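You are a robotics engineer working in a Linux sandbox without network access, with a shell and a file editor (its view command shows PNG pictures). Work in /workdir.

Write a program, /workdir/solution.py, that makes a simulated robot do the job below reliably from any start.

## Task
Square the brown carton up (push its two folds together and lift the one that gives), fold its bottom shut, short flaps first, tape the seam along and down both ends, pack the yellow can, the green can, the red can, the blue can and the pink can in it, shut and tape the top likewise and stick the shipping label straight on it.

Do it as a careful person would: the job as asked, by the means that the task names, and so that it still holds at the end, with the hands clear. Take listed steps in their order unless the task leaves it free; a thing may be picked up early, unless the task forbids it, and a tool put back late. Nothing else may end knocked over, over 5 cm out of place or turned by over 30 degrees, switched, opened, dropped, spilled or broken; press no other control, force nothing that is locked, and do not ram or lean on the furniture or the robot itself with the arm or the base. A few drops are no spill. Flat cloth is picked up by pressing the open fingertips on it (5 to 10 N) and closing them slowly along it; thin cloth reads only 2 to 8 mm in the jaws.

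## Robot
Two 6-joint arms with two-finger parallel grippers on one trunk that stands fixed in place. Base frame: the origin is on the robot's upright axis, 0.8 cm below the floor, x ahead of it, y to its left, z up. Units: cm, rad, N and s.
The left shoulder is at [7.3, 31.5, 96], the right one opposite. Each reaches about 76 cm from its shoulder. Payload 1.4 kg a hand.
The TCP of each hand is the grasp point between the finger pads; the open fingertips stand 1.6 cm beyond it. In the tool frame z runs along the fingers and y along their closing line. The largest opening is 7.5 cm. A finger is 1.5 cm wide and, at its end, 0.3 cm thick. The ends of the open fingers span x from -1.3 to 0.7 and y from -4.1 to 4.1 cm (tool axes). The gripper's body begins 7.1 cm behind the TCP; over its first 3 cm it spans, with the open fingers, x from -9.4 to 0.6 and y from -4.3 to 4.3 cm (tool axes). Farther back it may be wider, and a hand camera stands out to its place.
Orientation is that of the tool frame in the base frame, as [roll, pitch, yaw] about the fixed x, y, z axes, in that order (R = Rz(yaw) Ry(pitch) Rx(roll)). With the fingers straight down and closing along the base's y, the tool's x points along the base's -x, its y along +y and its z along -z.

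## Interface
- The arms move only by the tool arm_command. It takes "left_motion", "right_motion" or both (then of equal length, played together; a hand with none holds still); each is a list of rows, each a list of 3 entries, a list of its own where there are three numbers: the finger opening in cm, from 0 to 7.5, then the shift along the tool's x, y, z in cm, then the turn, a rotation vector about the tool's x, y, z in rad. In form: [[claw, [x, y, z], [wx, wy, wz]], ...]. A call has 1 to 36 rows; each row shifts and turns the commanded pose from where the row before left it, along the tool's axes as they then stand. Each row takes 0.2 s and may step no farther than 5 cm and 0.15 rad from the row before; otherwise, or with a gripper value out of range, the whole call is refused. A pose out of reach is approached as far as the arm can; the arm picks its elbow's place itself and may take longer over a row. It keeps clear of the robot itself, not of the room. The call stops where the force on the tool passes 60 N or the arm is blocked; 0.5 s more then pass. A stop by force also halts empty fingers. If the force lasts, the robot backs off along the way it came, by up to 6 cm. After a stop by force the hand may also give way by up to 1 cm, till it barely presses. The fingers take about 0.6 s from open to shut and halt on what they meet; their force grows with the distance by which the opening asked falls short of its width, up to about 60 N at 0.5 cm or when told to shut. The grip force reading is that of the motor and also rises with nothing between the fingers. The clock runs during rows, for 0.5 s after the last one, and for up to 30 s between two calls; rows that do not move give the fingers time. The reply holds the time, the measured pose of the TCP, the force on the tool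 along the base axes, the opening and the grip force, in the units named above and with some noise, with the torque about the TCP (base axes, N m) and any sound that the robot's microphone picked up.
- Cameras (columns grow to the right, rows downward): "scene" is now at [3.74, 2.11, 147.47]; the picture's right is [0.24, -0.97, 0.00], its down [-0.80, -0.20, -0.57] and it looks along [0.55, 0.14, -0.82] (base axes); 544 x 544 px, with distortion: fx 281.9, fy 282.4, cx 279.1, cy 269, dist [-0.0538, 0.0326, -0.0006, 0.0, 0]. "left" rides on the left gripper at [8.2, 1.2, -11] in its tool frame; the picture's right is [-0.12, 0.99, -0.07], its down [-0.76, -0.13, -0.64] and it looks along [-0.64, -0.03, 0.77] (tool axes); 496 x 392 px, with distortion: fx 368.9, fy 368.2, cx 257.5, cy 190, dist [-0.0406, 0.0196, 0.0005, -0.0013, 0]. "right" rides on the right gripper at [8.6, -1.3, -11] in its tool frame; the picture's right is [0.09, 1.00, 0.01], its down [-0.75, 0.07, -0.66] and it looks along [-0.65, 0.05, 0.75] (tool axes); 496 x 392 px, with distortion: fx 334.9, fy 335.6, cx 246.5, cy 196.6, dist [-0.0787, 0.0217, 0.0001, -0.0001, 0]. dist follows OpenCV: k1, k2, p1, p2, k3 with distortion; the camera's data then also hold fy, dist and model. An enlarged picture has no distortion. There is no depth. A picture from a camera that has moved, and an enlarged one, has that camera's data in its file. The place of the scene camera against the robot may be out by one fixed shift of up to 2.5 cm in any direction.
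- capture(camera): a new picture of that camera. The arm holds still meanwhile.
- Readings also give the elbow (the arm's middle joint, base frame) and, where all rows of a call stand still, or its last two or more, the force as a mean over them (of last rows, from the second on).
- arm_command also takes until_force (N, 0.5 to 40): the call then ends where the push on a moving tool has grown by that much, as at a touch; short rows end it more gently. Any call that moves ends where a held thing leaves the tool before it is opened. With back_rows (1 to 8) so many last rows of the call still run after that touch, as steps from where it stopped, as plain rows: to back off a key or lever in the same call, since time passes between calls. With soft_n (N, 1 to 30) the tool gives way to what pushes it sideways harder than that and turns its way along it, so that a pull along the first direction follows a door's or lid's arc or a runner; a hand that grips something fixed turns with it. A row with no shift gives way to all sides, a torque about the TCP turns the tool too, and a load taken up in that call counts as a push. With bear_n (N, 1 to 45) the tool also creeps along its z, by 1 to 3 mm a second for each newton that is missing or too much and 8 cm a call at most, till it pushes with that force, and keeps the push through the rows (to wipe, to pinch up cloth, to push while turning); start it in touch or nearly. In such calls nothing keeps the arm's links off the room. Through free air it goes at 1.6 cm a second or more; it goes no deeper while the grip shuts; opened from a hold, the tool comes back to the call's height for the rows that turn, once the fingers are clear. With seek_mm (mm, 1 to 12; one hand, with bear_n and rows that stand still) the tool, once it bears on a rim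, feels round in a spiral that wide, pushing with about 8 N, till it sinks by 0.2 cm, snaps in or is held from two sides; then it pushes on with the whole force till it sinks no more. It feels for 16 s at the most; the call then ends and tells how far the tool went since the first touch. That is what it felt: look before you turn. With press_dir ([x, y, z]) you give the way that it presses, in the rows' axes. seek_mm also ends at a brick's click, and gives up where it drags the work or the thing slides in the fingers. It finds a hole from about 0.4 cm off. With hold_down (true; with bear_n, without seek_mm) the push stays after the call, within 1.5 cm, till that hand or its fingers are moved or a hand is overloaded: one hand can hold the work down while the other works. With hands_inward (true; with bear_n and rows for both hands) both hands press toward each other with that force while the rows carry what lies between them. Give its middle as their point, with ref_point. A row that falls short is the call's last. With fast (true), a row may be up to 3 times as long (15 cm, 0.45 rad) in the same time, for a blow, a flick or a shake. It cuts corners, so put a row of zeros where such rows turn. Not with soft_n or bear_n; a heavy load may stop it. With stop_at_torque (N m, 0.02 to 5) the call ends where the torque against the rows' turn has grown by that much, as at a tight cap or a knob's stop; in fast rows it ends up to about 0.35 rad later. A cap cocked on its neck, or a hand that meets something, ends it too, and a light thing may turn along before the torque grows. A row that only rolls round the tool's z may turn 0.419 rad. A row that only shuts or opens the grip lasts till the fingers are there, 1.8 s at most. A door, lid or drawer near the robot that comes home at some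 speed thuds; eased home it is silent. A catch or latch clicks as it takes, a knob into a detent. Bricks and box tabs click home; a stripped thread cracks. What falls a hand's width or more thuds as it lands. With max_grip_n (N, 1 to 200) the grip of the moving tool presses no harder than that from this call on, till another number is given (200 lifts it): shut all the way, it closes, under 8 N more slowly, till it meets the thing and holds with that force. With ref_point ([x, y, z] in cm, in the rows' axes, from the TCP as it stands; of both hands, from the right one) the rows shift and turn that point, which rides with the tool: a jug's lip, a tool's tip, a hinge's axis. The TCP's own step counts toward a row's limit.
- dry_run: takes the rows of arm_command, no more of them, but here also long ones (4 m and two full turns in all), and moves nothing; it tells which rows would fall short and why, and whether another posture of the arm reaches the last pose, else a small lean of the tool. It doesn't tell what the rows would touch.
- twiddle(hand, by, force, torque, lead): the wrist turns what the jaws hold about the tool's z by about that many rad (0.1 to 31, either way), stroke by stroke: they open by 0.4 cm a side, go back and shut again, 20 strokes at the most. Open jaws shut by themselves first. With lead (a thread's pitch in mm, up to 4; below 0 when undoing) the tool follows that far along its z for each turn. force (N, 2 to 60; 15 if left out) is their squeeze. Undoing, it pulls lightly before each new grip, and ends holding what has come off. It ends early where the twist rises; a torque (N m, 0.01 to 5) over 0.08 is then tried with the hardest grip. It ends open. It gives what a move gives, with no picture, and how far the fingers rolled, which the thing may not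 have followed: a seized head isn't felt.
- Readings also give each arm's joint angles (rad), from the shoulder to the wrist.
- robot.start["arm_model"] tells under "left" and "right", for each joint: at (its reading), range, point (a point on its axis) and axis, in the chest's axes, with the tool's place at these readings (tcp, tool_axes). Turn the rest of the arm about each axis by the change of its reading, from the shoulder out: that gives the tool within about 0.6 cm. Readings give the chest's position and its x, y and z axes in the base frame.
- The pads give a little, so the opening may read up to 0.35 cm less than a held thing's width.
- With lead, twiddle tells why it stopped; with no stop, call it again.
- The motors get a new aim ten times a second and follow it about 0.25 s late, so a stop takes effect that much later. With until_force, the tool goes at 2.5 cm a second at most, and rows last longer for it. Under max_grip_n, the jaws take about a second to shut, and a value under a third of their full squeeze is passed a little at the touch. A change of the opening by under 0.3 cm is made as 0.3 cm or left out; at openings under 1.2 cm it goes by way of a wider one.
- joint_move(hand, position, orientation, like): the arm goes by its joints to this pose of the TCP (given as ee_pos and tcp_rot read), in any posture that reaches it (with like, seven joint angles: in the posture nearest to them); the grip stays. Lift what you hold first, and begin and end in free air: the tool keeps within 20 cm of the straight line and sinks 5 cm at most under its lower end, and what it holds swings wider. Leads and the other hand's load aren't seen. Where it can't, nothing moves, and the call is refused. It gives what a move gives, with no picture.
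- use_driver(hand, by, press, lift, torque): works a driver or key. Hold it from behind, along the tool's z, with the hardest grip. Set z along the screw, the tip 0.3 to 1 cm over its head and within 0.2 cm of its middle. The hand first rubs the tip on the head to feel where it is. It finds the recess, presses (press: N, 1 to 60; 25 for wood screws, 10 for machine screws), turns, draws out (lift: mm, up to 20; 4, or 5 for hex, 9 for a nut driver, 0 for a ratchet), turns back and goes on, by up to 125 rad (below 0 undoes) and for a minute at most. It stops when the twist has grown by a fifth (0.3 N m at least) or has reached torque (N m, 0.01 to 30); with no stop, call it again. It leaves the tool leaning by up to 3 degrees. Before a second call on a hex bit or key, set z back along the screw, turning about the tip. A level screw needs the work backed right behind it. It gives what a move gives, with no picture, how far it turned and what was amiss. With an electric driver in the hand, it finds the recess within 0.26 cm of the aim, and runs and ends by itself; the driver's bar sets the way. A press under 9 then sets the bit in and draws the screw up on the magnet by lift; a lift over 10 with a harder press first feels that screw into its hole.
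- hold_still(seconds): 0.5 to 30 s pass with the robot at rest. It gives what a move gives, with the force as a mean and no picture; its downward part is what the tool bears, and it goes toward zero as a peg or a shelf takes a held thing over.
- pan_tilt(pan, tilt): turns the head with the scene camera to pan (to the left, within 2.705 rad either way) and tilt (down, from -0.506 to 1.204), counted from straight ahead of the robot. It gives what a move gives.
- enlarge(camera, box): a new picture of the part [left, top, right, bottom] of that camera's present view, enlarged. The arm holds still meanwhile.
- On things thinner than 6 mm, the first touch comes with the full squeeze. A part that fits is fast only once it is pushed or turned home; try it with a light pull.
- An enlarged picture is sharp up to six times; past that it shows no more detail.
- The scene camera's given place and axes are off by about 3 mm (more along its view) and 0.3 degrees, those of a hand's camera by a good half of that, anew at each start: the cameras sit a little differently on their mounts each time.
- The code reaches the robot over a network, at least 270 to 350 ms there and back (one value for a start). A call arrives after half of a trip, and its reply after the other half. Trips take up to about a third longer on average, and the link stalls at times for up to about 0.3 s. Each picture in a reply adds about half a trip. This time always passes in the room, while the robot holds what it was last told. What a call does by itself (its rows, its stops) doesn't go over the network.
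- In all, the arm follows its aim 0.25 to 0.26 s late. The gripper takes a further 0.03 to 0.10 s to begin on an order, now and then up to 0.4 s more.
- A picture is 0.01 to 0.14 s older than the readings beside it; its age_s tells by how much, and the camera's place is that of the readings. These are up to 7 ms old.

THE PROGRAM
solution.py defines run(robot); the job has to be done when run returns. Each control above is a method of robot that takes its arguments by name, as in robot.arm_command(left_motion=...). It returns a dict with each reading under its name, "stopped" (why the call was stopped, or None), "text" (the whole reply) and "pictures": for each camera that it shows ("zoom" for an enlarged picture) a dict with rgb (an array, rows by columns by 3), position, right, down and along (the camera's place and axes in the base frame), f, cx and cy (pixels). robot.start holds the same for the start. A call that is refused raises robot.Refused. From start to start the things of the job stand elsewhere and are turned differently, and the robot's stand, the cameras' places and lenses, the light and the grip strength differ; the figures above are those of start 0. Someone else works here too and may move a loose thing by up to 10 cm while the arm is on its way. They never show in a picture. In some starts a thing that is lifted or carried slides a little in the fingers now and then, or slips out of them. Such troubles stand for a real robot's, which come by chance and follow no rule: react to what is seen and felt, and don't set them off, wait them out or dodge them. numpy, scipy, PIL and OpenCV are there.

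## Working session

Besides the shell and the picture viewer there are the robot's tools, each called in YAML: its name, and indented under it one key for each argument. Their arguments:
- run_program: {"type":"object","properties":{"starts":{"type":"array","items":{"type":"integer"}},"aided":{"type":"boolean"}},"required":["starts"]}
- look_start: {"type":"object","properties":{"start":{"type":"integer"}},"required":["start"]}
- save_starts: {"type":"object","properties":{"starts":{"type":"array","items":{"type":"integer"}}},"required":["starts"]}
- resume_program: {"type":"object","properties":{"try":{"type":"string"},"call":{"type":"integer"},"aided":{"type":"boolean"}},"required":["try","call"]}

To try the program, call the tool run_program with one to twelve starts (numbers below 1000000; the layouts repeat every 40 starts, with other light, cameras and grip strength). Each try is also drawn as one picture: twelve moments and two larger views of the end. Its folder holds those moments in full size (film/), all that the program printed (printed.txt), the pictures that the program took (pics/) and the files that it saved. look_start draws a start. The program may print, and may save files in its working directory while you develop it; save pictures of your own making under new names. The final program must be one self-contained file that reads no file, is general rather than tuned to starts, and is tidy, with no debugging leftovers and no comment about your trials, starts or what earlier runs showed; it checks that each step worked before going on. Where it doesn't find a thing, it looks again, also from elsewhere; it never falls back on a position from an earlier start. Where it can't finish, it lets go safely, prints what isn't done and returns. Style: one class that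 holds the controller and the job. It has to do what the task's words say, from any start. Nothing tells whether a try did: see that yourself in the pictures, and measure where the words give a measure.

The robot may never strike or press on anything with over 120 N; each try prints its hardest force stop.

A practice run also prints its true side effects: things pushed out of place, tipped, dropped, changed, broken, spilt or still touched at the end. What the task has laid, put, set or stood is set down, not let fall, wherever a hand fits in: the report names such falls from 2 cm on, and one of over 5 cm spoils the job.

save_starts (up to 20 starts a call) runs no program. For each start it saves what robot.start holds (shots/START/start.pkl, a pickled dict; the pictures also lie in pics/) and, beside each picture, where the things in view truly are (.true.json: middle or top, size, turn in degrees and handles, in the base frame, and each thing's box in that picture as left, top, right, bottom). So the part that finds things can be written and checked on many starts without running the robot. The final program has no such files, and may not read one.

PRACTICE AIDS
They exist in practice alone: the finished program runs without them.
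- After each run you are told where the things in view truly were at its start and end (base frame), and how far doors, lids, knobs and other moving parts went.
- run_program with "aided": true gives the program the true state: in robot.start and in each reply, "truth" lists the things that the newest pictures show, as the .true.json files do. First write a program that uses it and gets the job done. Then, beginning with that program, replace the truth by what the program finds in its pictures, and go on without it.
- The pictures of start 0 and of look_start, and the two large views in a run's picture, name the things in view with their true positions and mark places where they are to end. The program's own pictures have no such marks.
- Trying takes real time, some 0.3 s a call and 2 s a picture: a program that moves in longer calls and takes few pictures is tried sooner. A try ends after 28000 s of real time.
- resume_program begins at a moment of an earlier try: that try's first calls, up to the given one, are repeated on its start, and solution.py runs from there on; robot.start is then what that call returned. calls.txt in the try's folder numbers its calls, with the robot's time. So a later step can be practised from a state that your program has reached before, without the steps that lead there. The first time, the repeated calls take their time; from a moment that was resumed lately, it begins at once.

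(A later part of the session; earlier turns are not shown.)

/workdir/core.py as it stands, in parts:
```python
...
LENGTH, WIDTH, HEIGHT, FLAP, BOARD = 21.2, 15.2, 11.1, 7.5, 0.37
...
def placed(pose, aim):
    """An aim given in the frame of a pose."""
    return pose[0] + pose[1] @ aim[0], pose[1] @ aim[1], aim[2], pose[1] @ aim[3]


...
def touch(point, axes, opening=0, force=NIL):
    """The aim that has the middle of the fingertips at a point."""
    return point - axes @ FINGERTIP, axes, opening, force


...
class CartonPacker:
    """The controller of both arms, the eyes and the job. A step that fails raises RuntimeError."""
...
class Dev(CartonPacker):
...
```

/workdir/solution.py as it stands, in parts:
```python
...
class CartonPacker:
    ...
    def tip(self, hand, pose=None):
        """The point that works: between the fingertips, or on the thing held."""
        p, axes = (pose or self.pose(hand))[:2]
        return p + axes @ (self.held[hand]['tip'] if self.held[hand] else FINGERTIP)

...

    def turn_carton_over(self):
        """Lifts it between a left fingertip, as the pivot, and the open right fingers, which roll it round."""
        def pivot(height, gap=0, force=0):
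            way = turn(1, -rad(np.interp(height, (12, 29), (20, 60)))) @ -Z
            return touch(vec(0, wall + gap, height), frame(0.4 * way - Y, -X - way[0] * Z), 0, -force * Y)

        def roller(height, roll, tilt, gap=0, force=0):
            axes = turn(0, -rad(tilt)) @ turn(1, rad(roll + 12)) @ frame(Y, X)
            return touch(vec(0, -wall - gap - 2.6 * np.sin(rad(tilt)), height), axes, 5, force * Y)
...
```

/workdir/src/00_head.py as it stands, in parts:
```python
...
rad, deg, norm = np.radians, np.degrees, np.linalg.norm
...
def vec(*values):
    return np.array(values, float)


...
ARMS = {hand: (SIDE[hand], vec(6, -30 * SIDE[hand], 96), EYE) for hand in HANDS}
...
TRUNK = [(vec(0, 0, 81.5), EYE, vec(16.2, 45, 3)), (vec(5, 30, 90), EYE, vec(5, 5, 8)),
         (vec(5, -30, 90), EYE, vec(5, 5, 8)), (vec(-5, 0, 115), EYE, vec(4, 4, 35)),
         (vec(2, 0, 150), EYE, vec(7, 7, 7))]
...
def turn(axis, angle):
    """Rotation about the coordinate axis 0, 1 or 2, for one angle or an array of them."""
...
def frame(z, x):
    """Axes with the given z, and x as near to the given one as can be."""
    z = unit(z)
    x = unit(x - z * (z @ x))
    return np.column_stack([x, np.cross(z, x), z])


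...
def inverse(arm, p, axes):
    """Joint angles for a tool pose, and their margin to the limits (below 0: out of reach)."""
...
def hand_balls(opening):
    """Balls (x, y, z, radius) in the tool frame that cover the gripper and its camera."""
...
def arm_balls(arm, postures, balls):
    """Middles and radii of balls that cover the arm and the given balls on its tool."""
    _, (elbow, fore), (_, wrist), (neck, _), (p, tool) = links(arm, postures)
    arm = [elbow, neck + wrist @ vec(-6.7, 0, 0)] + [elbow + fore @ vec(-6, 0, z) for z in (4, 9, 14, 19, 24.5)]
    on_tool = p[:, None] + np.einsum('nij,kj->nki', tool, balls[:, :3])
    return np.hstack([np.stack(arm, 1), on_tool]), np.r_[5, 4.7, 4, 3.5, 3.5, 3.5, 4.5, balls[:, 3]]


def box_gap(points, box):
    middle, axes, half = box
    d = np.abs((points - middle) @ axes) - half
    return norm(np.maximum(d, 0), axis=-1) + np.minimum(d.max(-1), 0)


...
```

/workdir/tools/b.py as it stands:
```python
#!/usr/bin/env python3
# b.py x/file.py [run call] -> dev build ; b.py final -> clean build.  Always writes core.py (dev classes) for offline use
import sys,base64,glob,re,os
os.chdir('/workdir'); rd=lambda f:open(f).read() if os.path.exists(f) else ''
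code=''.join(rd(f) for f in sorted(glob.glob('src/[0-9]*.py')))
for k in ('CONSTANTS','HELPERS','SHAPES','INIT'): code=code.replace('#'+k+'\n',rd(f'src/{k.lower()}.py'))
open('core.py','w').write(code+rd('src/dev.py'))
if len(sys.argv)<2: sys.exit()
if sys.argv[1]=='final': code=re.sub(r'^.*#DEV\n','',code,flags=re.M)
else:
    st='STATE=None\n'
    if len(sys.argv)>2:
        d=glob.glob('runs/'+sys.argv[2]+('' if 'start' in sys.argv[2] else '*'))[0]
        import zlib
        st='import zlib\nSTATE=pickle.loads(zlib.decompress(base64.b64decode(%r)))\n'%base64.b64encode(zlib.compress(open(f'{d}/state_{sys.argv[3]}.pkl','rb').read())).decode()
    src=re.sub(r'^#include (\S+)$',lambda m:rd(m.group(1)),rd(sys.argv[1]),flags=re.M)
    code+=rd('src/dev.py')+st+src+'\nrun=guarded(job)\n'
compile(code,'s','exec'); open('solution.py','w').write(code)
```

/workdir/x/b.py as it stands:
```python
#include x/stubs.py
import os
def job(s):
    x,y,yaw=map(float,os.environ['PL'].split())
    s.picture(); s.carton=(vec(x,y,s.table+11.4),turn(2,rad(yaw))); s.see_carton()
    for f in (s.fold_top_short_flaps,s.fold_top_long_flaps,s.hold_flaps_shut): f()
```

```bash
cd /workdir; python3 - <<'E'
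t=open('runs/085_start55/solution.py').read()
for n in ('turn_carton_over',):
    i=t.index('    def '+n); j=t.index('\n    def ',i+10); print(t[i:j])
E
grep -h -E "(rolled|lowered|down) \|" runs/08[0-7]*/log.txt | cut -c1-170; grep -l -E "rolled" runs/0*/log.txt | tr '\n' ' '
cat > x/t2.py <<'E'
def job(s):
    play=s.move
    def move(*a,**k):
        r=k.get('right')
        if isinstance(r,tuple) and 'left' in k and s.tip('left')[2]>s.table+25: s.trace=1
        return play(*a,**k)
    s.move=move
    s.turn_carton_over()
E
python3 tools/b.py x/t2.py 089_start83 281
```

```text
    def turn_carton_over(self):
        """Lifts it between a left fingertip, as the pivot, and the open right fingers, which roll it round."""
        def pivot(height, gap=0, force=0):
            way = turn(1, -rad(np.interp(height, (12, 29), (20, 60)))) @ -Z
            return touch(vec(0, wall + gap, height), frame(0.4 * way - Y, -X - way[0] * Z), 0, -force * Y)

        def roller(height, roll, tilt, gap=0, force=0):
            axes = turn(0, -rad(tilt)) @ turn(1, rad(roll + 12)) @ frame(Y, X)
            return touch(vec(0, -wall - gap - 2.6 * np.sin(rad(tilt)), height), axes, 5, force * Y)

        wall, start, top, end, squeeze = (WIDTH + BOARD) / 2, 11.4, 29, 7.6, 10
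        down = (-(HEIGHT + FLAP) * Z, EYE)
        self.approach(left=lambda: placed(down, pivot(start + 2, 4)), right=lambda: placed(down, roller(start + 2, 22, 18, 4)))
        foot, goal = (self.carton[0] + down[0], self.carton[1]), (self.bench, turn(2, rad(-16)))
        self.move(foot, 0.7, left=[pivot(start, 2), pivot(start), pivot(start, 0, squeeze)],
                  right=[roller(start, 10, 18, 2), roller(start, 0, 18), roller(start, 0, 18, 0, squeeze)], dwell=1)
        self.show('squeezed')  #DEV
        self.move(left=[placed(foot, pivot(20, 0, squeeze)), placed(goal, pivot(top, 0, squeeze))],
                  right=[placed(foot, roller(20, 0, 13, 0, squeeze)), placed(goal, roller(top, 0, 0, 0, squeeze))])
        self.show('lifted'); self.snap('lifted', goal[0] + 29 * Z)  #DEV
        self.move(goal, right=[roller(top, roll, 0, 0, squeeze) for roll in range(30, 181, 30)])
        self.show('rolled'); self.snap('rolled', goal[0] + 29 * Z)  #DEV
        self.move(goal, left=[pivot(height, 0, squeeze) for height in (18, end + 1)],
                  right=[roller(height, 180, 20, 0, squeeze) for height in (18, end + 1)])
        self.move(goal, 0.5, left=[pivot(end - 0.3, 0, squeeze), pivot(end - 0.3)],
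                  right=[roller(end - 0.3, 180, 20, 0, squeeze), roller(end - 0.3, 180, 20)])
        self.move(goal, left=[pivot(end, 2), pivot(end + 6, 4)], right=[roller(end, 180, 20, 2), roller(end + 6, 180, 20, 4)])
        self.stance, self.flaps = 'upright', np.zeros(4)
        self.carton, self.shear = (goal[0] + (HEIGHT + BOARD) * Z, goal[1]), 180 - self.shear
        self.see_carton()

[250] rolled | l [ 43.1   7.4 103.3] lag [-0.  -0.1 -0. ] F [-4. -8. -1.] w 0.0 | r [ 38.2  -7.1 103.8] lag [-0.6  0.4  0.5] F [ 4.  7. -2.] w 4.98
[244] rolled | l [ 42.7   7.3 102.9] lag [-0.4 -0.2 -0.2] F [  0. -10.   2.] w 0.0 | r [ 38.8  -7.4 102.8] lag [-0.1  0.1 -0.3] F [ 3.  9. -1.] w 4.98
[252] rolled | l [ 42.7   7.2 102. ] lag [-0.4 -0.3  0. ] F [  0. -10.   2.] w 0.0 | r [ 38.6  -7.4 102.1] lag [-0.3  0.1  0.1] F [ 4. 10. -2.] w 4.98
[242] rolled | l [ 43.1   7.4 103.5] lag [-0.  -0.1 -0.1] F [-3. -9. -0.] w 0.0 | r [ 38.4  -7.1 103.8] lag [-0.5  0.4  0.2] F [ 4.  7. -1.] w 4.99
[290] rolled | l [ 42.9   7.3 102.7] lag [-0.2 -0.1  0.4] F [-6. -7. -4.] w 0.0 | r [ 38.3  -7.3 102.7] lag [-0.5  0.2  0.5] F [ 4. 10. -2.] w 4.99
[292] lowered | l [42.4  7.1 90.4] lag [-0.7 -0.4 -0.9] F [-3. -6.  2.] w 0.0 | r [38.3 -7.9 92.6] lag [-0.3  0.4  1.3] F [ 3.  9. -4.] w 4.99
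[294] lowered | l [42.7  7.2 81.7] lag [-0.4 -0.3 -0.2] F [-4. -7.  1.] w 0.0 | r [38.7 -8.  83.6] lag [0.1 0.4 1.7] F [ 3.  9. -5.] w 4.99
[335] rolled | l [ 42.8   7.1 104. ] lag [-0.3 -0.4  0. ] F [-2. -8.  1.] w 0.0 | r [ 38.3  -7.3 104.3] lag [-0.5  0.2  0.3] F [ 4.  9. -3.] w 4.99
[337] lowered | l [42.5  6.9 92. ] lag [-0.7 -0.6 -1. ] F [-2. -6.  2.] w 0.0 | r [38.5 -8.  94. ] lag [-0.1  0.3  1. ] F [ 2.  8. -4.] w 4.96
[339] lowered | l [42.3  6.5 83.8] lag [-0.8 -1.   0.2] F [-1. -6.  0.] w 0.0 | r [38.7 -7.8 86.5] lag [0.1 0.5 2.9] F [ 3. 10. -8.] w 5.01
[323] rolled | l [ 43.2   7.2 103.6] lag [ 0.  -0.3 -0.1] F [-4. -7. -1.] w 0.0 | r [ 38.6  -7.3 104. ] lag [-0.2  0.2  0.3] F [3. 8. 2.] w 5.0
[325] lowered | l [42.6  7.  91.5] lag [-0.5 -0.4 -1.2] F [-3. -6.  2.] w 0.0 | r [38.6 -7.8 94.3] lag [0.  0.5 1.6] F [ 2.  7. -3.] w 4.98
[327] lowered | l [42.   5.  89.1] lag [-1.2 -2.4  5.8] F [  0.  -4. -10.] w 0.0 | r [38.2 -7.7 90.6] lag [-0.4  0.6  7.3] F [  5.  13. -19.] w 4.99
[265] rolled | l [ 42.8   7.5 102.2] lag [-0.3  0.  -0.1] F [-4. -9. -1.] w 0.0 | r [ 38.8  -7.1 102.3] lag [-0.1  0.3 -0. ] F [ 3.  7. -2.] w 4.98
[267] lowered | l [41.7  5.9 91. ] lag [-1.5 -1.6 -0.4] F [ 0. -2.  2.] w 0.0 | r [38.5 -7.3 91.9] lag [-0.1  1.   0.6] F [ 0.  1. -2.] w 4.98
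[269] lowered | l [41.9  5.2 87.7] lag [-1.2 -2.3  5.7] F [ -0.  -4. -10.] w 0.0 | r [38.8 -7.1 89.3] lag [0.2 1.2 7.3] F [  4.   8. -23.] w 4.95
runs/075_start18/log.txt runs/084_start46/log.txt runs/085_start43/log.txt runs/085_start51/log.txt runs/085_start55/log.txt runs/086_start85/log.txt runs/087_start80/log.txt runs/087_start86/log.txt runs/087_start89/log.txt runs/089_start81/log.txt runs/089_start83/log.txt runs/089_start84/log.txt runs/089_start88/log.txt runs/089_start95/log.txt runs/089_start97/log.txt 
```

resume_program:
  try: "089_start83"
  call: 281
  aided: true

```text
start 83: the program crashed; ended at 582 s after 3 calls; force stops 0; side effects: none; picture: runs/091_start83/film.png
truly, at the start (base frame, cm): brown carton middle [39.9, 15.5, 74.3], turned -94.0 degrees; yellow can middle [30.1, 47.1, 78.6], turned 27.0 degrees; brown carton inside top [34.9, 15.8, 82.0], turned -94.0 degrees; green can middle [57.2, 35.0, 78.6], turned -155.0 degrees; red can middle [44.7, 58.0, 78.6], turned 126.0 degrees; blue can middle [54.5, 47.5, 78.6], turned -72.0 degrees; pink can middle [40.9, 37.7, 78.6], turned -18.0 degrees; shipping label middle [64.4, -17.0, 81.6], turned -91.0 degrees; red tape gun middle [46.1, -28.9, 77.0], turned -121.0 degrees; brown carton right top flap middle [47.7, -3.1, 74.6], turned to -0.0 degrees (shut 90.0, open 0.0); label feeder middle [67.0, -17.0, 77.9], turned -91.0 degrees; brown carton back wall middle [38.9, 0.5, 75.2], turned to 178.0 degrees (shut 90.0, open 0.0); brown carton back top flap middle [48.3, -0.1, 75.2], turned to 0.0 degrees (shut 90.0, open 0.0); brown carton back bottom flap middle [29.6, 1.1, 75.2], turned to 0.0 degrees (shut 90.0, open 0.0)
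truly, at the end (base frame, cm): brown carton middle [38.3, -7.5, 87.3], turned -17.0 degrees; yellow can middle [30.1, 47.1, 78.6], turned 27.0 degrees; brown carton inside top [40.5, -0.2, 92.2], turned -17.0 degrees; green can middle [42.7, 48.6, 78.6], turned 166.0 degrees; red can middle [44.7, 58.0, 78.6], turned 126.0 degrees; blue can middle [54.5, 47.5, 78.6], turned -72.0 degrees; pink can middle [40.9, 37.7, 78.6], turned -18.0 degrees; shipping label middle [64.4, -17.0, 81.6], turned -91.0 degrees; brown carton back wall middle [43.3, 7.0, 87.3], turned to 92.6 degrees (shut 90.0, open 0.0); brown carton back bottom flap middle [42.2, 3.3, 92.8], turned to 90.4 degrees (shut 90.0, open 0.0); brown carton front bottom flap middle [39.4, -3.9, 92.8], turned to 90.4 degrees (shut 90.0, open 0.0); brown carton back top flap middle [43.4, 7.0, 77.9], turned to -0.8 degrees (shut 90.0, open 0.0); brown carton front top flap middle [38.3, -7.4, 77.9], turned to 1.9 degrees (shut 90.0, open 0.0); brown carton left bottom flap middle [34.2, 1.6, 92.2], turned to 94.3 degrees (shut 90.0, open 0.0); brown carton right bottom flap middle [47.5, -2.1, 92.1], turned to 95.1 degrees (shut 90.0, open 0.0); brown carton left wall middle [30.6, 2.8, 87.3], turned to 87.4 degrees (shut 90.0, open 0.0)
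truly, parts that move: brown carton right top flap turns from 90 (shut) to 0 (open) degrees: -0 at the start, -0 to 1 on the way, 1 at the end; brown carton back wall turns from 90 (shut) to 0 (open) degrees: 178 at the start, 45 to 178 on the way, 92.6 at the end; brown carton back top flap turns from 90 (shut) to 0 (open) degrees: 0 at the start, -0.8 to 2.2 on the way, -0.8 at the end; brown carton back bottom flap turns from 90 (shut) to 0 (open) degrees: 0 at the start, -12.8 to 90.5 on the way, 90.4 at the end; brown carton left bottom flap turns from 90 (shut) to 0 (open) degrees: 0 at the start, -0.5 to 163.5 on the way, 94.3 at the end; brown carton left top flap turns from 90 (shut) to 0 (open) degrees: 0 at the start, -0.8 to 2.2 on the way, -0.7 at the end; brown carton front top flap turns from 90 (shut) to 0 (open) degrees: 0 at the start, -1.3 to 3.1 on the way, 1.9 at the end; brown carton left wall turns from 90 (shut) to 0 (open) degrees: 2 at the start, 2 to 135 on the way, 87.4 at the end
Traceback (most recent call last):
  File "solution.py", line 1946, in run
    s.save('end')
    ~~~~~~^^^^^^^
  File "solution.py", line 1902, in save
    s.dump(f'state_{s.n}',{k:v for k,v in s.__dict__.items() if k not in('robot','reading','misses','last_match')}|({'overview':s.overview|{'rgb':cv2.imencode('.jpg',s.overview['rgb'],[1,97])[1]}} if hasattr(s,'overview') else {})|{'reading':{k:v for k,v in s.reading.items() if k!='pictures'}}); s.log('CHECKPOINT',tag,'t',s.reading['t'])
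    ~~~~~~^^^^^^^^^^^^^^^^^^^^^^^^^^^^^^^^^^^^^^^^^^^^^^^^^^^^^^^^^^^^^^^^^^^^^^^^^^^^^^^^^^^^^^^^^^^^^^^^^^^^^^^^^^^^^^^^^^^^^^^^^^^^^^^^^^^^^^^^^^^^^^^^^^^^^^^^^^^^^^^^^^^^^^^^^^^^^^^^^^^^^^^^^^^^^^^^^^^^^^^^^^^^^^^^^^^^^^^^^^^^^^^^^^^^^^^^^^^^^^^^^^^^^^^^^^^^^^^^^^^^^^^^^^^^^^^^^^^^^^^^^^^^^
  File "solution.py", line 1900, in dump
    def dump(s,name,v): pickle.dump(v,open(name+'.pkl','wb'))
                        ~~~~~~~~~~~^^^^^^^^^^^^^^^^^^^^^^^^^^
AttributeError: Can't get local object 'job.<locals>.move'
```

```bash
cd /workdir; tail -3 runs/091_start83/log.txt | cut -c1-900
```

```text
[284] FAILED ambda: placed(down, roller(start + 2, 22, 18, 4))) | self.see_carton() | numbers = self.locate('carton', 'card', shape, guess, steps, camera, range(-75, 90, 15)) | numbers, share = fitted(self.picture(camera, middle if camera == 'scene' else None, size + 4), [guess], 10) | cv2.imwrite(f'p{s.n:03d}{k}.jpg',c['rgb'][...,::-1],[1,97]); s.dump(f'p{s.n:03d}{k}',{a:b for a,b in c.items() if a!='rgb'}|{'q':{h:s.joints(h) for h in HANDS},'w':{h:s.opening(h) for h in HANDS},'state':{k:v for k,v in s.__dict__.items() if k not in('robot','reading','overview','misses','last_match')}}) | def dump(s,name,v): pickle.dump(v,open(name+'.pkl','wb')) | AttributeError: Can't get local object 'job.<locals>.move'
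```

```bash
cd /workdir; cat > x/t2.py <<'E'
def job(s):
    def move(s,*a,**k):
        r=k.get('right')
        if isinstance(r,tuple) and 'left' in k and s.tip('left')[2]>s.table+25: s.trace=1
        elif s.tip('left')[2]<s.table+20: s.trace=0
        return CartonPacker.move(s,*a,**k)
    Dev.move=move
    s.turn_carton_over()
E
python3 tools/b.py x/t2.py 089_start83 281
```

```text
(no output)
```

resume_program:
  try: "089_start83"
  call: 281
  aided: true

```text
start 83: the program ran to its end; ended at 621 s after 30 calls; force stops 0; side effects: none; picture: runs/092_start83/film.png
truly, at the start (base frame, cm): brown carton middle [39.9, 15.5, 74.3], turned -94.0 degrees; yellow can middle [30.1, 47.1, 78.6], turned 27.0 degrees; brown carton inside top [34.9, 15.8, 82.0], turned -94.0 degrees; green can middle [57.2, 35.0, 78.6], turned -155.0 degrees; red can middle [44.7, 58.0, 78.6], turned 126.0 degrees; blue can middle [54.5, 47.5, 78.6], turned -72.0 degrees; pink can middle [40.9, 37.7, 78.6], turned -18.0 degrees; shipping label middle [64.4, -17.0, 81.6], turned -91.0 degrees; red tape gun middle [46.1, -28.9, 77.0], turned -121.0 degrees; brown carton right top flap middle [47.7, -3.1, 74.6], turned to -0.0 degrees (shut 90.0, open 0.0); label feeder middle [67.0, -17.0, 77.9], turned -91.0 degrees; brown carton back wall middle [38.9, 0.5, 75.2], turned to 178.0 degrees (shut 90.0, open 0.0); brown carton back top flap middle [48.3, -0.1, 75.2], turned to 0.0 degrees (shut 90.0, open 0.0); brown carton back bottom flap middle [29.6, 1.1, 75.2], turned to 0.0 degrees (shut 90.0, open 0.0)
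truly, at the end (base frame, cm): brown carton middle [38.8, -7.1, 79.9], turned 164.0 degrees; brown carton inside top [40.9, 0.2, 74.9], turned 164.0 degrees; blue can middle [54.5, 47.5, 78.6], turned -72.0 degrees; pink can middle [40.9, 37.7, 78.6], turned -18.0 degrees; shipping label middle [64.4, -17.0, 81.6], turned -91.0 degrees; brown carton back top flap middle [42.4, 7.8, 89.2], turned to -0.7 degrees (shut 90.0, open 0.0); brown carton front top flap middle [38.8, -7.1, 89.2], turned to 1.4 degrees (shut 90.0, open 0.0); brown carton back wall middle [42.4, 7.8, 79.9], turned to 92.6 degrees (shut 90.0, open 0.0); brown carton back bottom flap middle [41.3, 4.1, 74.3], turned to 90.3 degrees (shut 90.0, open 0.0); brown carton right top flap middle [30.4, 3.2, 88.9], turned to 0.9 degrees (shut 90.0, open 0.0); brown carton left top flap middle [50.9, -2.6, 88.9], turned to -0.7 degrees (shut 90.0, open 0.0); brown carton front bottom flap middle [39.9, -3.5, 74.3], turned to 90.3 degrees (shut 90.0, open 0.0); brown carton right wall middle [30.3, 3.2, 79.9], turned to 87.4 degrees (shut 90.0, open 0.0); brown carton left wall middle [50.9, -2.6, 79.9], turned to 87.4 degrees (shut 90.0, open 0.0); brown carton right bottom flap middle [34.0, 2.3, 74.8], turned to 91.7 degrees (shut 90.0, open 0.0); brown carton left bottom flap middle [47.2, -1.7, 74.8], turned to 91.2 degrees (shut 90.0, open 0.0)
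truly, parts that move: brown carton right top flap turns from 90 (shut) to 0 (open) degrees: -0 at the start, -0 to 1 on the way, 0.9 at the end; brown carton back wall turns from 90 (shut) to 0 (open) degrees: 178 at the start, 92.6 to 178 on the way, 92.6 at the end; brown carton back top flap turns from 90 (shut) to 0 (open) degrees: 0 at the start, -0.8 to 0 on the way, -0.7 at the end; brown carton back bottom flap turns from 90 (shut) to 0 (open) degrees: 0 at the start, 0 to 90.4 on the way, 90.3 at the end; brown carton left bottom flap turns from 90 (shut) to 0 (open) degrees: 94.3 at the start, 91.2 to 94.3 on the way, 91.2 at the end; brown carton front bottom flap turns from 90 (shut) to 0 (open) degrees: 90.4 at the start, 90.3 to 90.4 on the way, 90.3 at the end; brown carton left wall turns from 90 (shut) to 0 (open) degrees: 87.4 at the start, 87.4 to 87.4 on the way, 87.4 at the end; brown carton front top flap turns from 90 (shut) to 0 (open) degrees: 1.9 at the start, 1.4 to 9.3 on the way, 1.4 at the end
```

```bash
cd /workdir; grep -E "rolled|tr |lowered|squeezed|lifted" runs/092_start83/log.txt | sed 's/babo=90//; s/frbo=90//; s/lebo=9.//; s/ribo=9.//; s/lewa=87//' | cut -c1-150; sed -n 1,193p src/00_head.py | grep -n -E "^[A-Z_]+.*=|^def " | cut -c1-200
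```

```text
[285] squeezed | l [43.4  7.  85.7] lag [-0.2 -0.1 -0. ] F [-3. -9.  0.] w 0.0 | r [39.6 -8.4 86.5] lag [0.5 0.3 0.8] F [ 1.  8. -1.] w 4.96
[286] lifted | l [ 42.7   7.2 103.2] lag [-0.4 -0.3 -0.1] F [-3. -8. -0.] w 0.0 | r [ 38.7  -7.5 102.3] lag [-0.1 -0.  -1. ] F [2. 8. 1.] w 5.0
[287] lifted TRUE   frto=1    ([37.9, -7.1, 105.3], -17.0, 92) [40.5, 0.3, 110.1]
[288] rolled | l [ 42.8   7.4 103.2] lag [-0.3 -0.1 -0.1] F [-3. -9. -0.] w 0.0 | r [ 38.4  -7.2 103.6] lag [-0.4  0.3  0.3] F [ 4.  8. -1.] w 5.0
[289] rolled TRUE   frto=1   rito=1 ([38.9, -7.2, 100.4], 169.0, 89) [40.3, 0.5, 95.6]
[290] tr | l [ 42.9   7.3 101.2] lag [-0.2 -0.1 -0.7] F [-2. -9.  2.] w 0.0 | r [ 38.5  -7.2 102.2] lag [-0.3  0.4  0.2] F [ 3.  7. -2.] w 5.0
[291] tr TRUE   frto=1   rito=1 ([38.9, -7.3, 98.9], 168.0, 91) [40.2, 0.2, 93.8]
[292] tr | l [43.   7.2 99.7] lag [-0.1 -0.3 -0.9] F [-3. -7.  1.] w 0.0 | r [ 38.6  -7.4 101.2] lag [-0.2  0.3  0.7] F [ 3.  8. -2.] w 5.0
[293] tr TRUE   frto=1    ([39.0, -7.6, 98.0], 169.0, 93) [40.2, -0.4, 92.6]
[294] tr | l [42.9  7.2 98.2] lag [-0.2 -0.3 -1. ] F [-3. -8.  1.] w 0.0 | r [ 38.6  -7.4 100.2] lag [-0.2  0.3  1. ] F [ 2.  7. -4.] w 5.0
[295] tr TRUE   frto=1    ([39.0, -7.8, 96.9], 169.0, 95) [40.1, -0.6, 91.3]
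[296] tr | l [42.8  7.2 96.8] lag [-0.3 -0.3 -1. ] F [-3. -7.  2.] w 0.0 | r [38.4 -7.5 98.9] lag [-0.3  0.4  1.1] F [ 3.  7. -3.] w 5.0
[297] tr TRUE   frto=1    ([38.8, -7.8, 95.7], 169.0, 96) [40.0, -0.8, 90.0]
[298] tr | l [42.7  7.3 95.3] lag [-0.4 -0.2 -1.1] F [-3. -7.  2.] w 0.0 | r [38.5 -7.6 97.4] lag [-0.2  0.4  1. ] F [ 2.  7. -4.] w 5.0
[299] tr TRUE   frto=1    ([38.9, -7.8, 94.1], 169.0, 95) None
[300] tr | l [42.7  7.3 94. ] lag [-0.4 -0.2 -1.1] F [-2. -8.  2.] w 0.0 | r [38.4 -7.7 96.1] lag [-0.2  0.4  1.1] F [ 3.  8. -4.] w 5.0
[301] tr TRUE   frto=1    ([38.8, -7.7, 92.7], 169.0, 95) None
[302] tr | l [42.7  7.2 92.8] lag [-0.4 -0.3 -0.9] F [-2. -7.  2.] w 0.0 | r [38.4 -7.8 94.7] lag [-0.2  0.4  1. ] F [ 3.  8. -3.] w 4.96
[303] tr TRUE   frto=1   rito=1 ([38.6, -8.4, 91.4], 165.0, 102) None
[304] tr | l [42.6  7.2 91.3] lag [-0.5 -0.3 -1. ] F [-2. -7.  2.] w 0.0 | r [38.4 -7.8 93.6] lag [-0.2  0.6  1.3] F [ 2.  7. -4.] w 4.96
[305] tr TRUE   frto=1   rito=1 ([38.5, -8.3, 90.2], 165.0, 103) None
[305] lowered | l [42.6  7.2 91.3] lag [-0.5 -0.3 -1. ] F [-2. -7.  2.] w 0.0 | r [38.4 -7.8 93.6] lag [-0.2  0.6  1.3] F [ 2.  7. -4.] w 4.96
[306] lowered TRUE   frto=1   rito=1 ([38.5, -8.3, 90.2], 165.0, 103) None
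[307] lowered | l [43.   7.4 82.8] lag [-0.1 -0.1 -0.1] F [-3. -8.  1.] w 0.0 | r [38.5 -7.9 84.4] lag [-0.1  0.5  1.5] F [ 3.  8. -4.] w 5.0
[308] lowered TRUE   frto=9    ([38.6, -7.3, 79.9], 164.0, 90) [40.8, 0.1, 74.9]
18:EYE = np.eye(3)
19:X, Y, Z = EYE
20:NIL, LEVEL = np.zeros(3), X + Y
23:def vec(*values):
28:HANDS = ('left', 'right')
29:SIDE = {'left': -1.0, 'right': 1.0}
30:OTHER = {'left': 'right', 'right': 'left'}
31:ARMS = {hand: (SIDE[hand], vec(6, -30 * SIDE[hand], 96), EYE) for hand in HANDS}
32:JOINT_LOW = vec(-2.583, -1.536, 0.035, -1.536, 0.035, -2.059)
33:JOINT_HIGH = vec(3.019, 2.059, 3.054, 1.536, 3.107, 2.059)
34:JOINT_STIFFNESS = vec(80, 80, 80, 10, 10, 10)
35:JOINT_SAG = rad(vec(0, 1.0, 0.33, 2.9, 3.3, 0))
36:JOINT_PLAY = rad(vec(0.17, 0.04, 0, 0, 0.15, 0.05))
37:JOINT_LEVER = vec(45, 45, 35, 22, 17, 9)
38:PARKED = vec(-0.75, 0.1, 1.5, 1.2, 1.57, 0)
39:WRIST_TO_TCP = vec(4.4, 0, 16.63)
40:FINGERTIP = vec(0, 0, 1.6)
41:TRUNK = [(vec(0, 0, 81.5), EYE, vec(16.2, 45, 3)), (vec(5, 30, 90), EYE, vec(5, 5, 8)),
47:def unit(v):
51:def rotation(rotvec):
55:def rotvec_of(matrix):
59:def turn(axis, angle):
70:def frame(z, x):
77:def links(arm, q):
90:def forward(arm, q):
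94:def inverse(arm, p, axes):
111:def jacobian(arm, q, point):
119:def hand_balls(opening):
128:def arm_balls(arm, postures, balls):
136:def box_gap(points, box):
142:def project(picture, points):
150:def rays(picture, pixels):
159:def on_level(picture, pixels, height):
165:def fit(errors, x, tolerances):
```

```bash
cd /workdir; cat tools/o.py | head -30; sed -n 119,141p src/00_head.py; cat > /tmp/a.py <<'E'
import sys; sys.path.insert(0,"/workdir/tools"); from o import *
wall=(WIDTH+BOARD)/2
def pivot(height,k,gap=0):
    way = turn(1, -rad(np.interp(height, (12, 29), (20, 60)))) @ -Z
    return touch(vec(0, wall + gap, height), frame(k * way - Y, -X - way[0] * Z), 0)
def roller(height, roll, tilt, gap=0):
    axes = turn(0, -rad(tilt)) @ turn(1, rad(roll + 12)) @ frame(Y, X)
    return touch(vec(0, -wall - gap - 2.6 * np.sin(rad(tilt)), height), axes, 5)
def ev(h,a,T):
    a=placed((vec(41,0,T),turn(2,rad(-16))),a); q,m=inverse(ARMS[h],*a[:2]); P,R=arm_balls(ARMS[h],q[None],hand_balls(a[2]))
    return '%5.2f/%4.1f/%4.1f'%(m,(P[0][:,2]-R).min()-T,min((box_gap(P[0],b)-R).min() for b in TRUNK))
for T in (73,74.8):
  for H in (7.3,11.4,18,24,29):
    print(T,H,'L',*[ev('left',pivot(H,k),T) for k in (0,0.1,0.2,0.3,0.4)])
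    print(T,H,'R180',*[ev('right',roller(H,180,t),T) for t in (0,5,10,15,20)])
    print(T,H,'R0',*[ev('right',roller(H,0,t),T) for t in (0,5,10,15,20)])
E
python3 /tmp/a.py
```

```text
import sys,glob,os; sys.path.insert(0,'/workdir'); os.environ['OMP_NUM_THREADS']='1'
from core import *
def rundir(r=None): return sorted(glob.glob('/workdir/runs/*'),key=os.path.getmtime)[-1] if r is None else glob.glob('/workdir/runs/'+str(r).zfill(3)+('' if 'start' in str(r) else '_*'))[0]
def loadf(f):
    c=pickle.load(open(f[:-4]+'.pkl','rb')); c['rgb']=cv2.imread(f)[...,::-1].copy(); t=os.path.dirname(f)+'/truth_'+os.path.basename(f)[1:-5]+'.json'
    c['truth']={a['name']:a for a in json.load(open(t))} if os.path.exists(t) else {}; return c
def loadp(run,n): return loadf(glob.glob(rundir(run)+'/p%03d?.jpg'%n)[0])
def shot_truth(k):
    return {t['name']:t for f in glob.glob(f'/workdir/shots/{k}/pics/*.true.json') for t in json.load(open(f))['things']}
def draw(im,c,P,col=(0,255,255),r=1):
    for u in project(c,np.array(P)).reshape(-1,2): cv2.circle(im,(int(u[0]*8),int(u[1]*8)),r*8,col,-1,cv2.LINE_AA,3)
def sheet(ims,cols,size=None,f='/tmp/m.jpg'):
    ims=[cv2.resize(i,size,interpolation=cv2.INTER_AREA) for i in ims] if size else list(ims); ims+=[ims[0]*0]*(-len(ims)%cols)
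    cv2.imwrite(f,np.vstack([np.hstack(ims[i:i+cols]) for i in range(0,len(ims),cols)]))
def offline(c,f=None):
    "a Dev with the state of a saved picture"
    s=Dev.__new__(Dev); s.__dict__.update(c['state']); s.joints=lambda h:c['q'][h]; s.opening=lambda h:c['w'][h]; s.overview=c; s.log=lambda *a:None
    c.setdefault('camera','scene' if c['rgb'].shape[0]==c['rgb'].shape[1] else min(HANDS,key=lambda h:norm(s.pose(h)[0]-c['position'])))
    return s
def overlay(s,text=''):
    c,canvas,clear,_=s.last_match; im=np.clip(c['rgb'][...,::-1]*1.3,0,255).astype(np.uint8); k=cv2.resize(canvas,im.shape[1::-1],interpolation=0)
    im[cv2.resize(clear,im.shape[1::-1],interpolation=0)==0,0]=120
    im[:-1,:-1][(k[1:,:-1]!=k[:-1,:-1])|(k[:-1,1:]!=k[:-1,:-1])]=(0,255,0); cv2.putText(im,text,(5,30),0,1,(0,255,255),2); return im
def lognums(d,key): return [int(l[1:l.index(']')]) for l in open(d+'/log.txt') if key in l]
def cshape(s):
    def shape(x,eye):
        p,axes=pose_of(x)
        if s.stance!='lying': return carton_shape((p, axes), p[2] - s.table, x[4], x[5:], eye, 'red' not in s.obstacles)
        rim = turn(1, -rad(x[4])) @ X * WIDTH / 2 + vec(0, -HEIGHT / 2, BOARD / 2)
        return carton_shape((p + axes @ rim, axes @ turn(0, np.pi / 2)), HEIGHT + FLAP, x[4], x[5:], eye)
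def hand_balls(opening):
    """Balls (x, y, z, radius) in the tool frame that cover the gripper and its camera."""
    w = opening / 2
    half = np.array([(-0.3, w + 0.1, 0.8, 0.9), (-1, w + 0.2, -1.5, 1.5), (-1.8, w + 0.4, -4.3, 2.3),
                     (-5, w + 0.6, -6, 2), (-1.7, 2, -9, 2.9), (-7, 2, -9, 2.9)])
    middle = [(-4.4, 0, -13, 3.5), (-4.4, 0, -17, 4.5), (8.6, 0, -11.7, 2.5), (3.5, 0, -11.5, 1.6)]
    return np.vstack([middle, half, half * vec(1, -1, 1, 1)])


def arm_balls(arm, postures, balls):
    """Middles and radii of balls that cover the arm and the given balls on its tool."""
    _, (elbow, fore), (_, wrist), (neck, _), (p, tool) = links(arm, postures)
    arm = [elbow, neck + wrist @ vec(-6.7, 0, 0)] + [elbow + fore @ vec(-6, 0, z) for z in (4, 9, 14, 19, 24.5)]
    on_tool = p[:, None] + np.einsum('nij,kj->nki', tool, balls[:, :3])
    return np.hstack([np.stack(arm, 1), on_tool]), np.r_[5, 4.7, 4, 3.5, 3.5, 3.5, 4.5, balls[:, 3]]


def box_gap(points, box):
    middle, axes, half = box
    d = np.abs((points - middle) @ axes) - half
    return norm(np.maximum(d, 0), axis=-1) + np.minimum(d.max(-1), 0)


73 7.3 L -1.10/-2.1/12.6 -0.28/ 0.6/17.3  0.16/ 4.5/18.6  0.24/ 5.6/18.5  0.32/ 6.6/18.4
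73 7.3 R180 -0.36/ 1.0/ 8.4 -0.08/ 1.9/ 8.4  0.22/ 2.6/ 8.4  0.43/ 3.3/ 8.5  0.49/ 4.0/ 8.7
73 7.3 R0 -0.68/ 2.5/ 1.8 -0.45/ 3.1/ 1.9 -0.18/ 3.6/ 2.6  0.09/ 4.1/ 4.2  0.19/ 4.3/ 6.0
73 11.4 L -1.17/ 1.7/13.6 -0.32/ 4.7/18.9  0.16/ 8.6/18.5  0.24/ 9.7/18.4  0.32/10.7/18.4
73 11.4 R180 -0.29/ 5.1/ 8.5  0.02/ 6.0/ 8.8  0.34/ 6.7/ 9.1  0.43/ 7.4/ 9.6  0.49/ 8.1/10.1
73 11.4 R0 -0.59/ 6.6/ 1.9 -0.31/ 7.2/ 2.9 -0.01/ 7.7/ 4.8  0.29/ 8.2/ 7.0  0.19/ 8.4/ 9.1
73 18 L -1.31/ 8.8/15.5 -0.38/11.9/18.6  0.13/13.4/18.4  0.21/14.4/18.5  0.29/15.3/18.5
73 18 R180 -0.10/11.7/11.0  0.25/12.6/11.9  0.39/13.3/12.7  0.43/14.0/13.5  0.49/14.7/14.4
73 18 R0 -0.30/13.2/ 5.2  0.04/13.8/ 7.6  0.28/14.3/ 8.4  0.29/14.8/ 9.1  0.19/15.0/10.1
73 24 L -1.36/15.2/18.4 -0.55/17.2/18.5  0.10/18.0/18.5  0.17/18.8/18.6  0.25/19.5/18.7
73 24 R180  0.14/17.7/14.0  0.37/18.6/16.1  0.39/19.3/16.3  0.43/20.0/16.6  0.49/20.7/17.0
73 24 R0  0.08/19.2/ 8.0  0.30/19.8/ 8.4  0.35/20.3/ 9.5  0.29/20.8/11.1  0.19/21.0/12.9
73 29 L -1.54/20.4/18.8 -0.79/21.5/18.5  0.06/22.1/18.6  0.14/22.6/18.8  0.22/23.1/18.9
73 29 R180  0.28/22.7/16.3  0.37/23.6/17.2  0.39/24.3/17.7  0.43/25.0/18.3  0.49/25.7/18.9
73 29 R0  0.33/24.2/ 9.0  0.38/24.8/10.3  0.41/25.3/12.1  0.29/25.8/14.2  0.19/26.0/16.2
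74.8 7.3 L -1.13/-2.2/13.0 -0.29/ 0.6/18.1  0.16/ 4.5/18.6  0.24/ 5.6/18.4  0.32/ 6.6/18.4
74.8 7.3 R180 -0.33/ 1.0/ 8.4 -0.04/ 1.9/ 8.4  0.27/ 2.6/ 8.5  0.43/ 3.3/ 8.8  0.49/ 4.0/ 9.2
74.8 7.3 R0 -0.65/ 2.5/ 1.8 -0.39/ 3.1/ 2.1 -0.11/ 3.6/ 3.4  0.17/ 4.1/ 5.3  0.19/ 4.3/ 7.3
74.8 11.4 L -1.21/ 1.6/14.1 -0.35/ 4.7/18.8  0.16/ 8.6/18.5  0.24/ 9.7/18.4  0.32/10.7/18.4
74.8 11.4 R180 -0.25/ 5.1/ 8.9  0.08/ 6.0/ 9.3  0.39/ 6.7/ 9.8  0.43/ 7.4/10.4  0.49/ 8.1/11.1
74.8 11.4 R0 -0.53/ 6.6/ 2.3 -0.23/ 7.2/ 3.9  0.09/ 7.7/ 6.1  0.29/ 8.2/ 8.4  0.19/ 8.4/ 9.5
74.8 18 L -1.35/ 8.8/16.0 -0.43/11.9/18.6  0.13/13.4/18.4  0.21/14.4/18.5  0.29/15.3/18.5
74.8 18 R180 -0.03/11.7/11.7  0.33/12.6/13.2  0.39/13.3/14.0  0.43/14.0/14.9  0.49/14.7/15.8
74.8 18 R0 -0.20/13.2/ 6.7  0.16/13.8/ 8.1  0.29/14.3/ 8.5  0.29/14.8/ 9.4  0.19/15.0/10.8
74.8 24 L -1.47/15.2/17.8 -0.61/17.2/18.5  0.10/18.0/18.5  0.17/18.8/18.6  0.25/19.5/18.7
74.8 24 R180  0.22/17.7/15.2  0.37/18.6/16.4  0.39/19.3/16.7  0.43/20.0/17.1  0.49/20.7/17.6
74.8 24 R0  0.20/19.2/ 8.1  0.32/19.8/ 8.9  0.39/20.3/10.3  0.29/20.8/12.1  0.19/21.0/14.0
74.8 29 L -1.57/20.4/18.9 -0.88/21.5/18.5  0.06/22.1/18.6  0.14/22.6/18.8  0.22/23.1/18.9
74.8 29 R180  0.28/22.7/16.7  0.37/23.6/17.8  0.39/24.3/18.5  0.43/25.0/19.1  0.49/25.7/19.4
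74.8 29 R0  0.36/24.2/ 9.7  0.43/24.8/11.3  0.41/25.3/13.3  0.29/25.8/15.5  0.19/26.0/17.6
```

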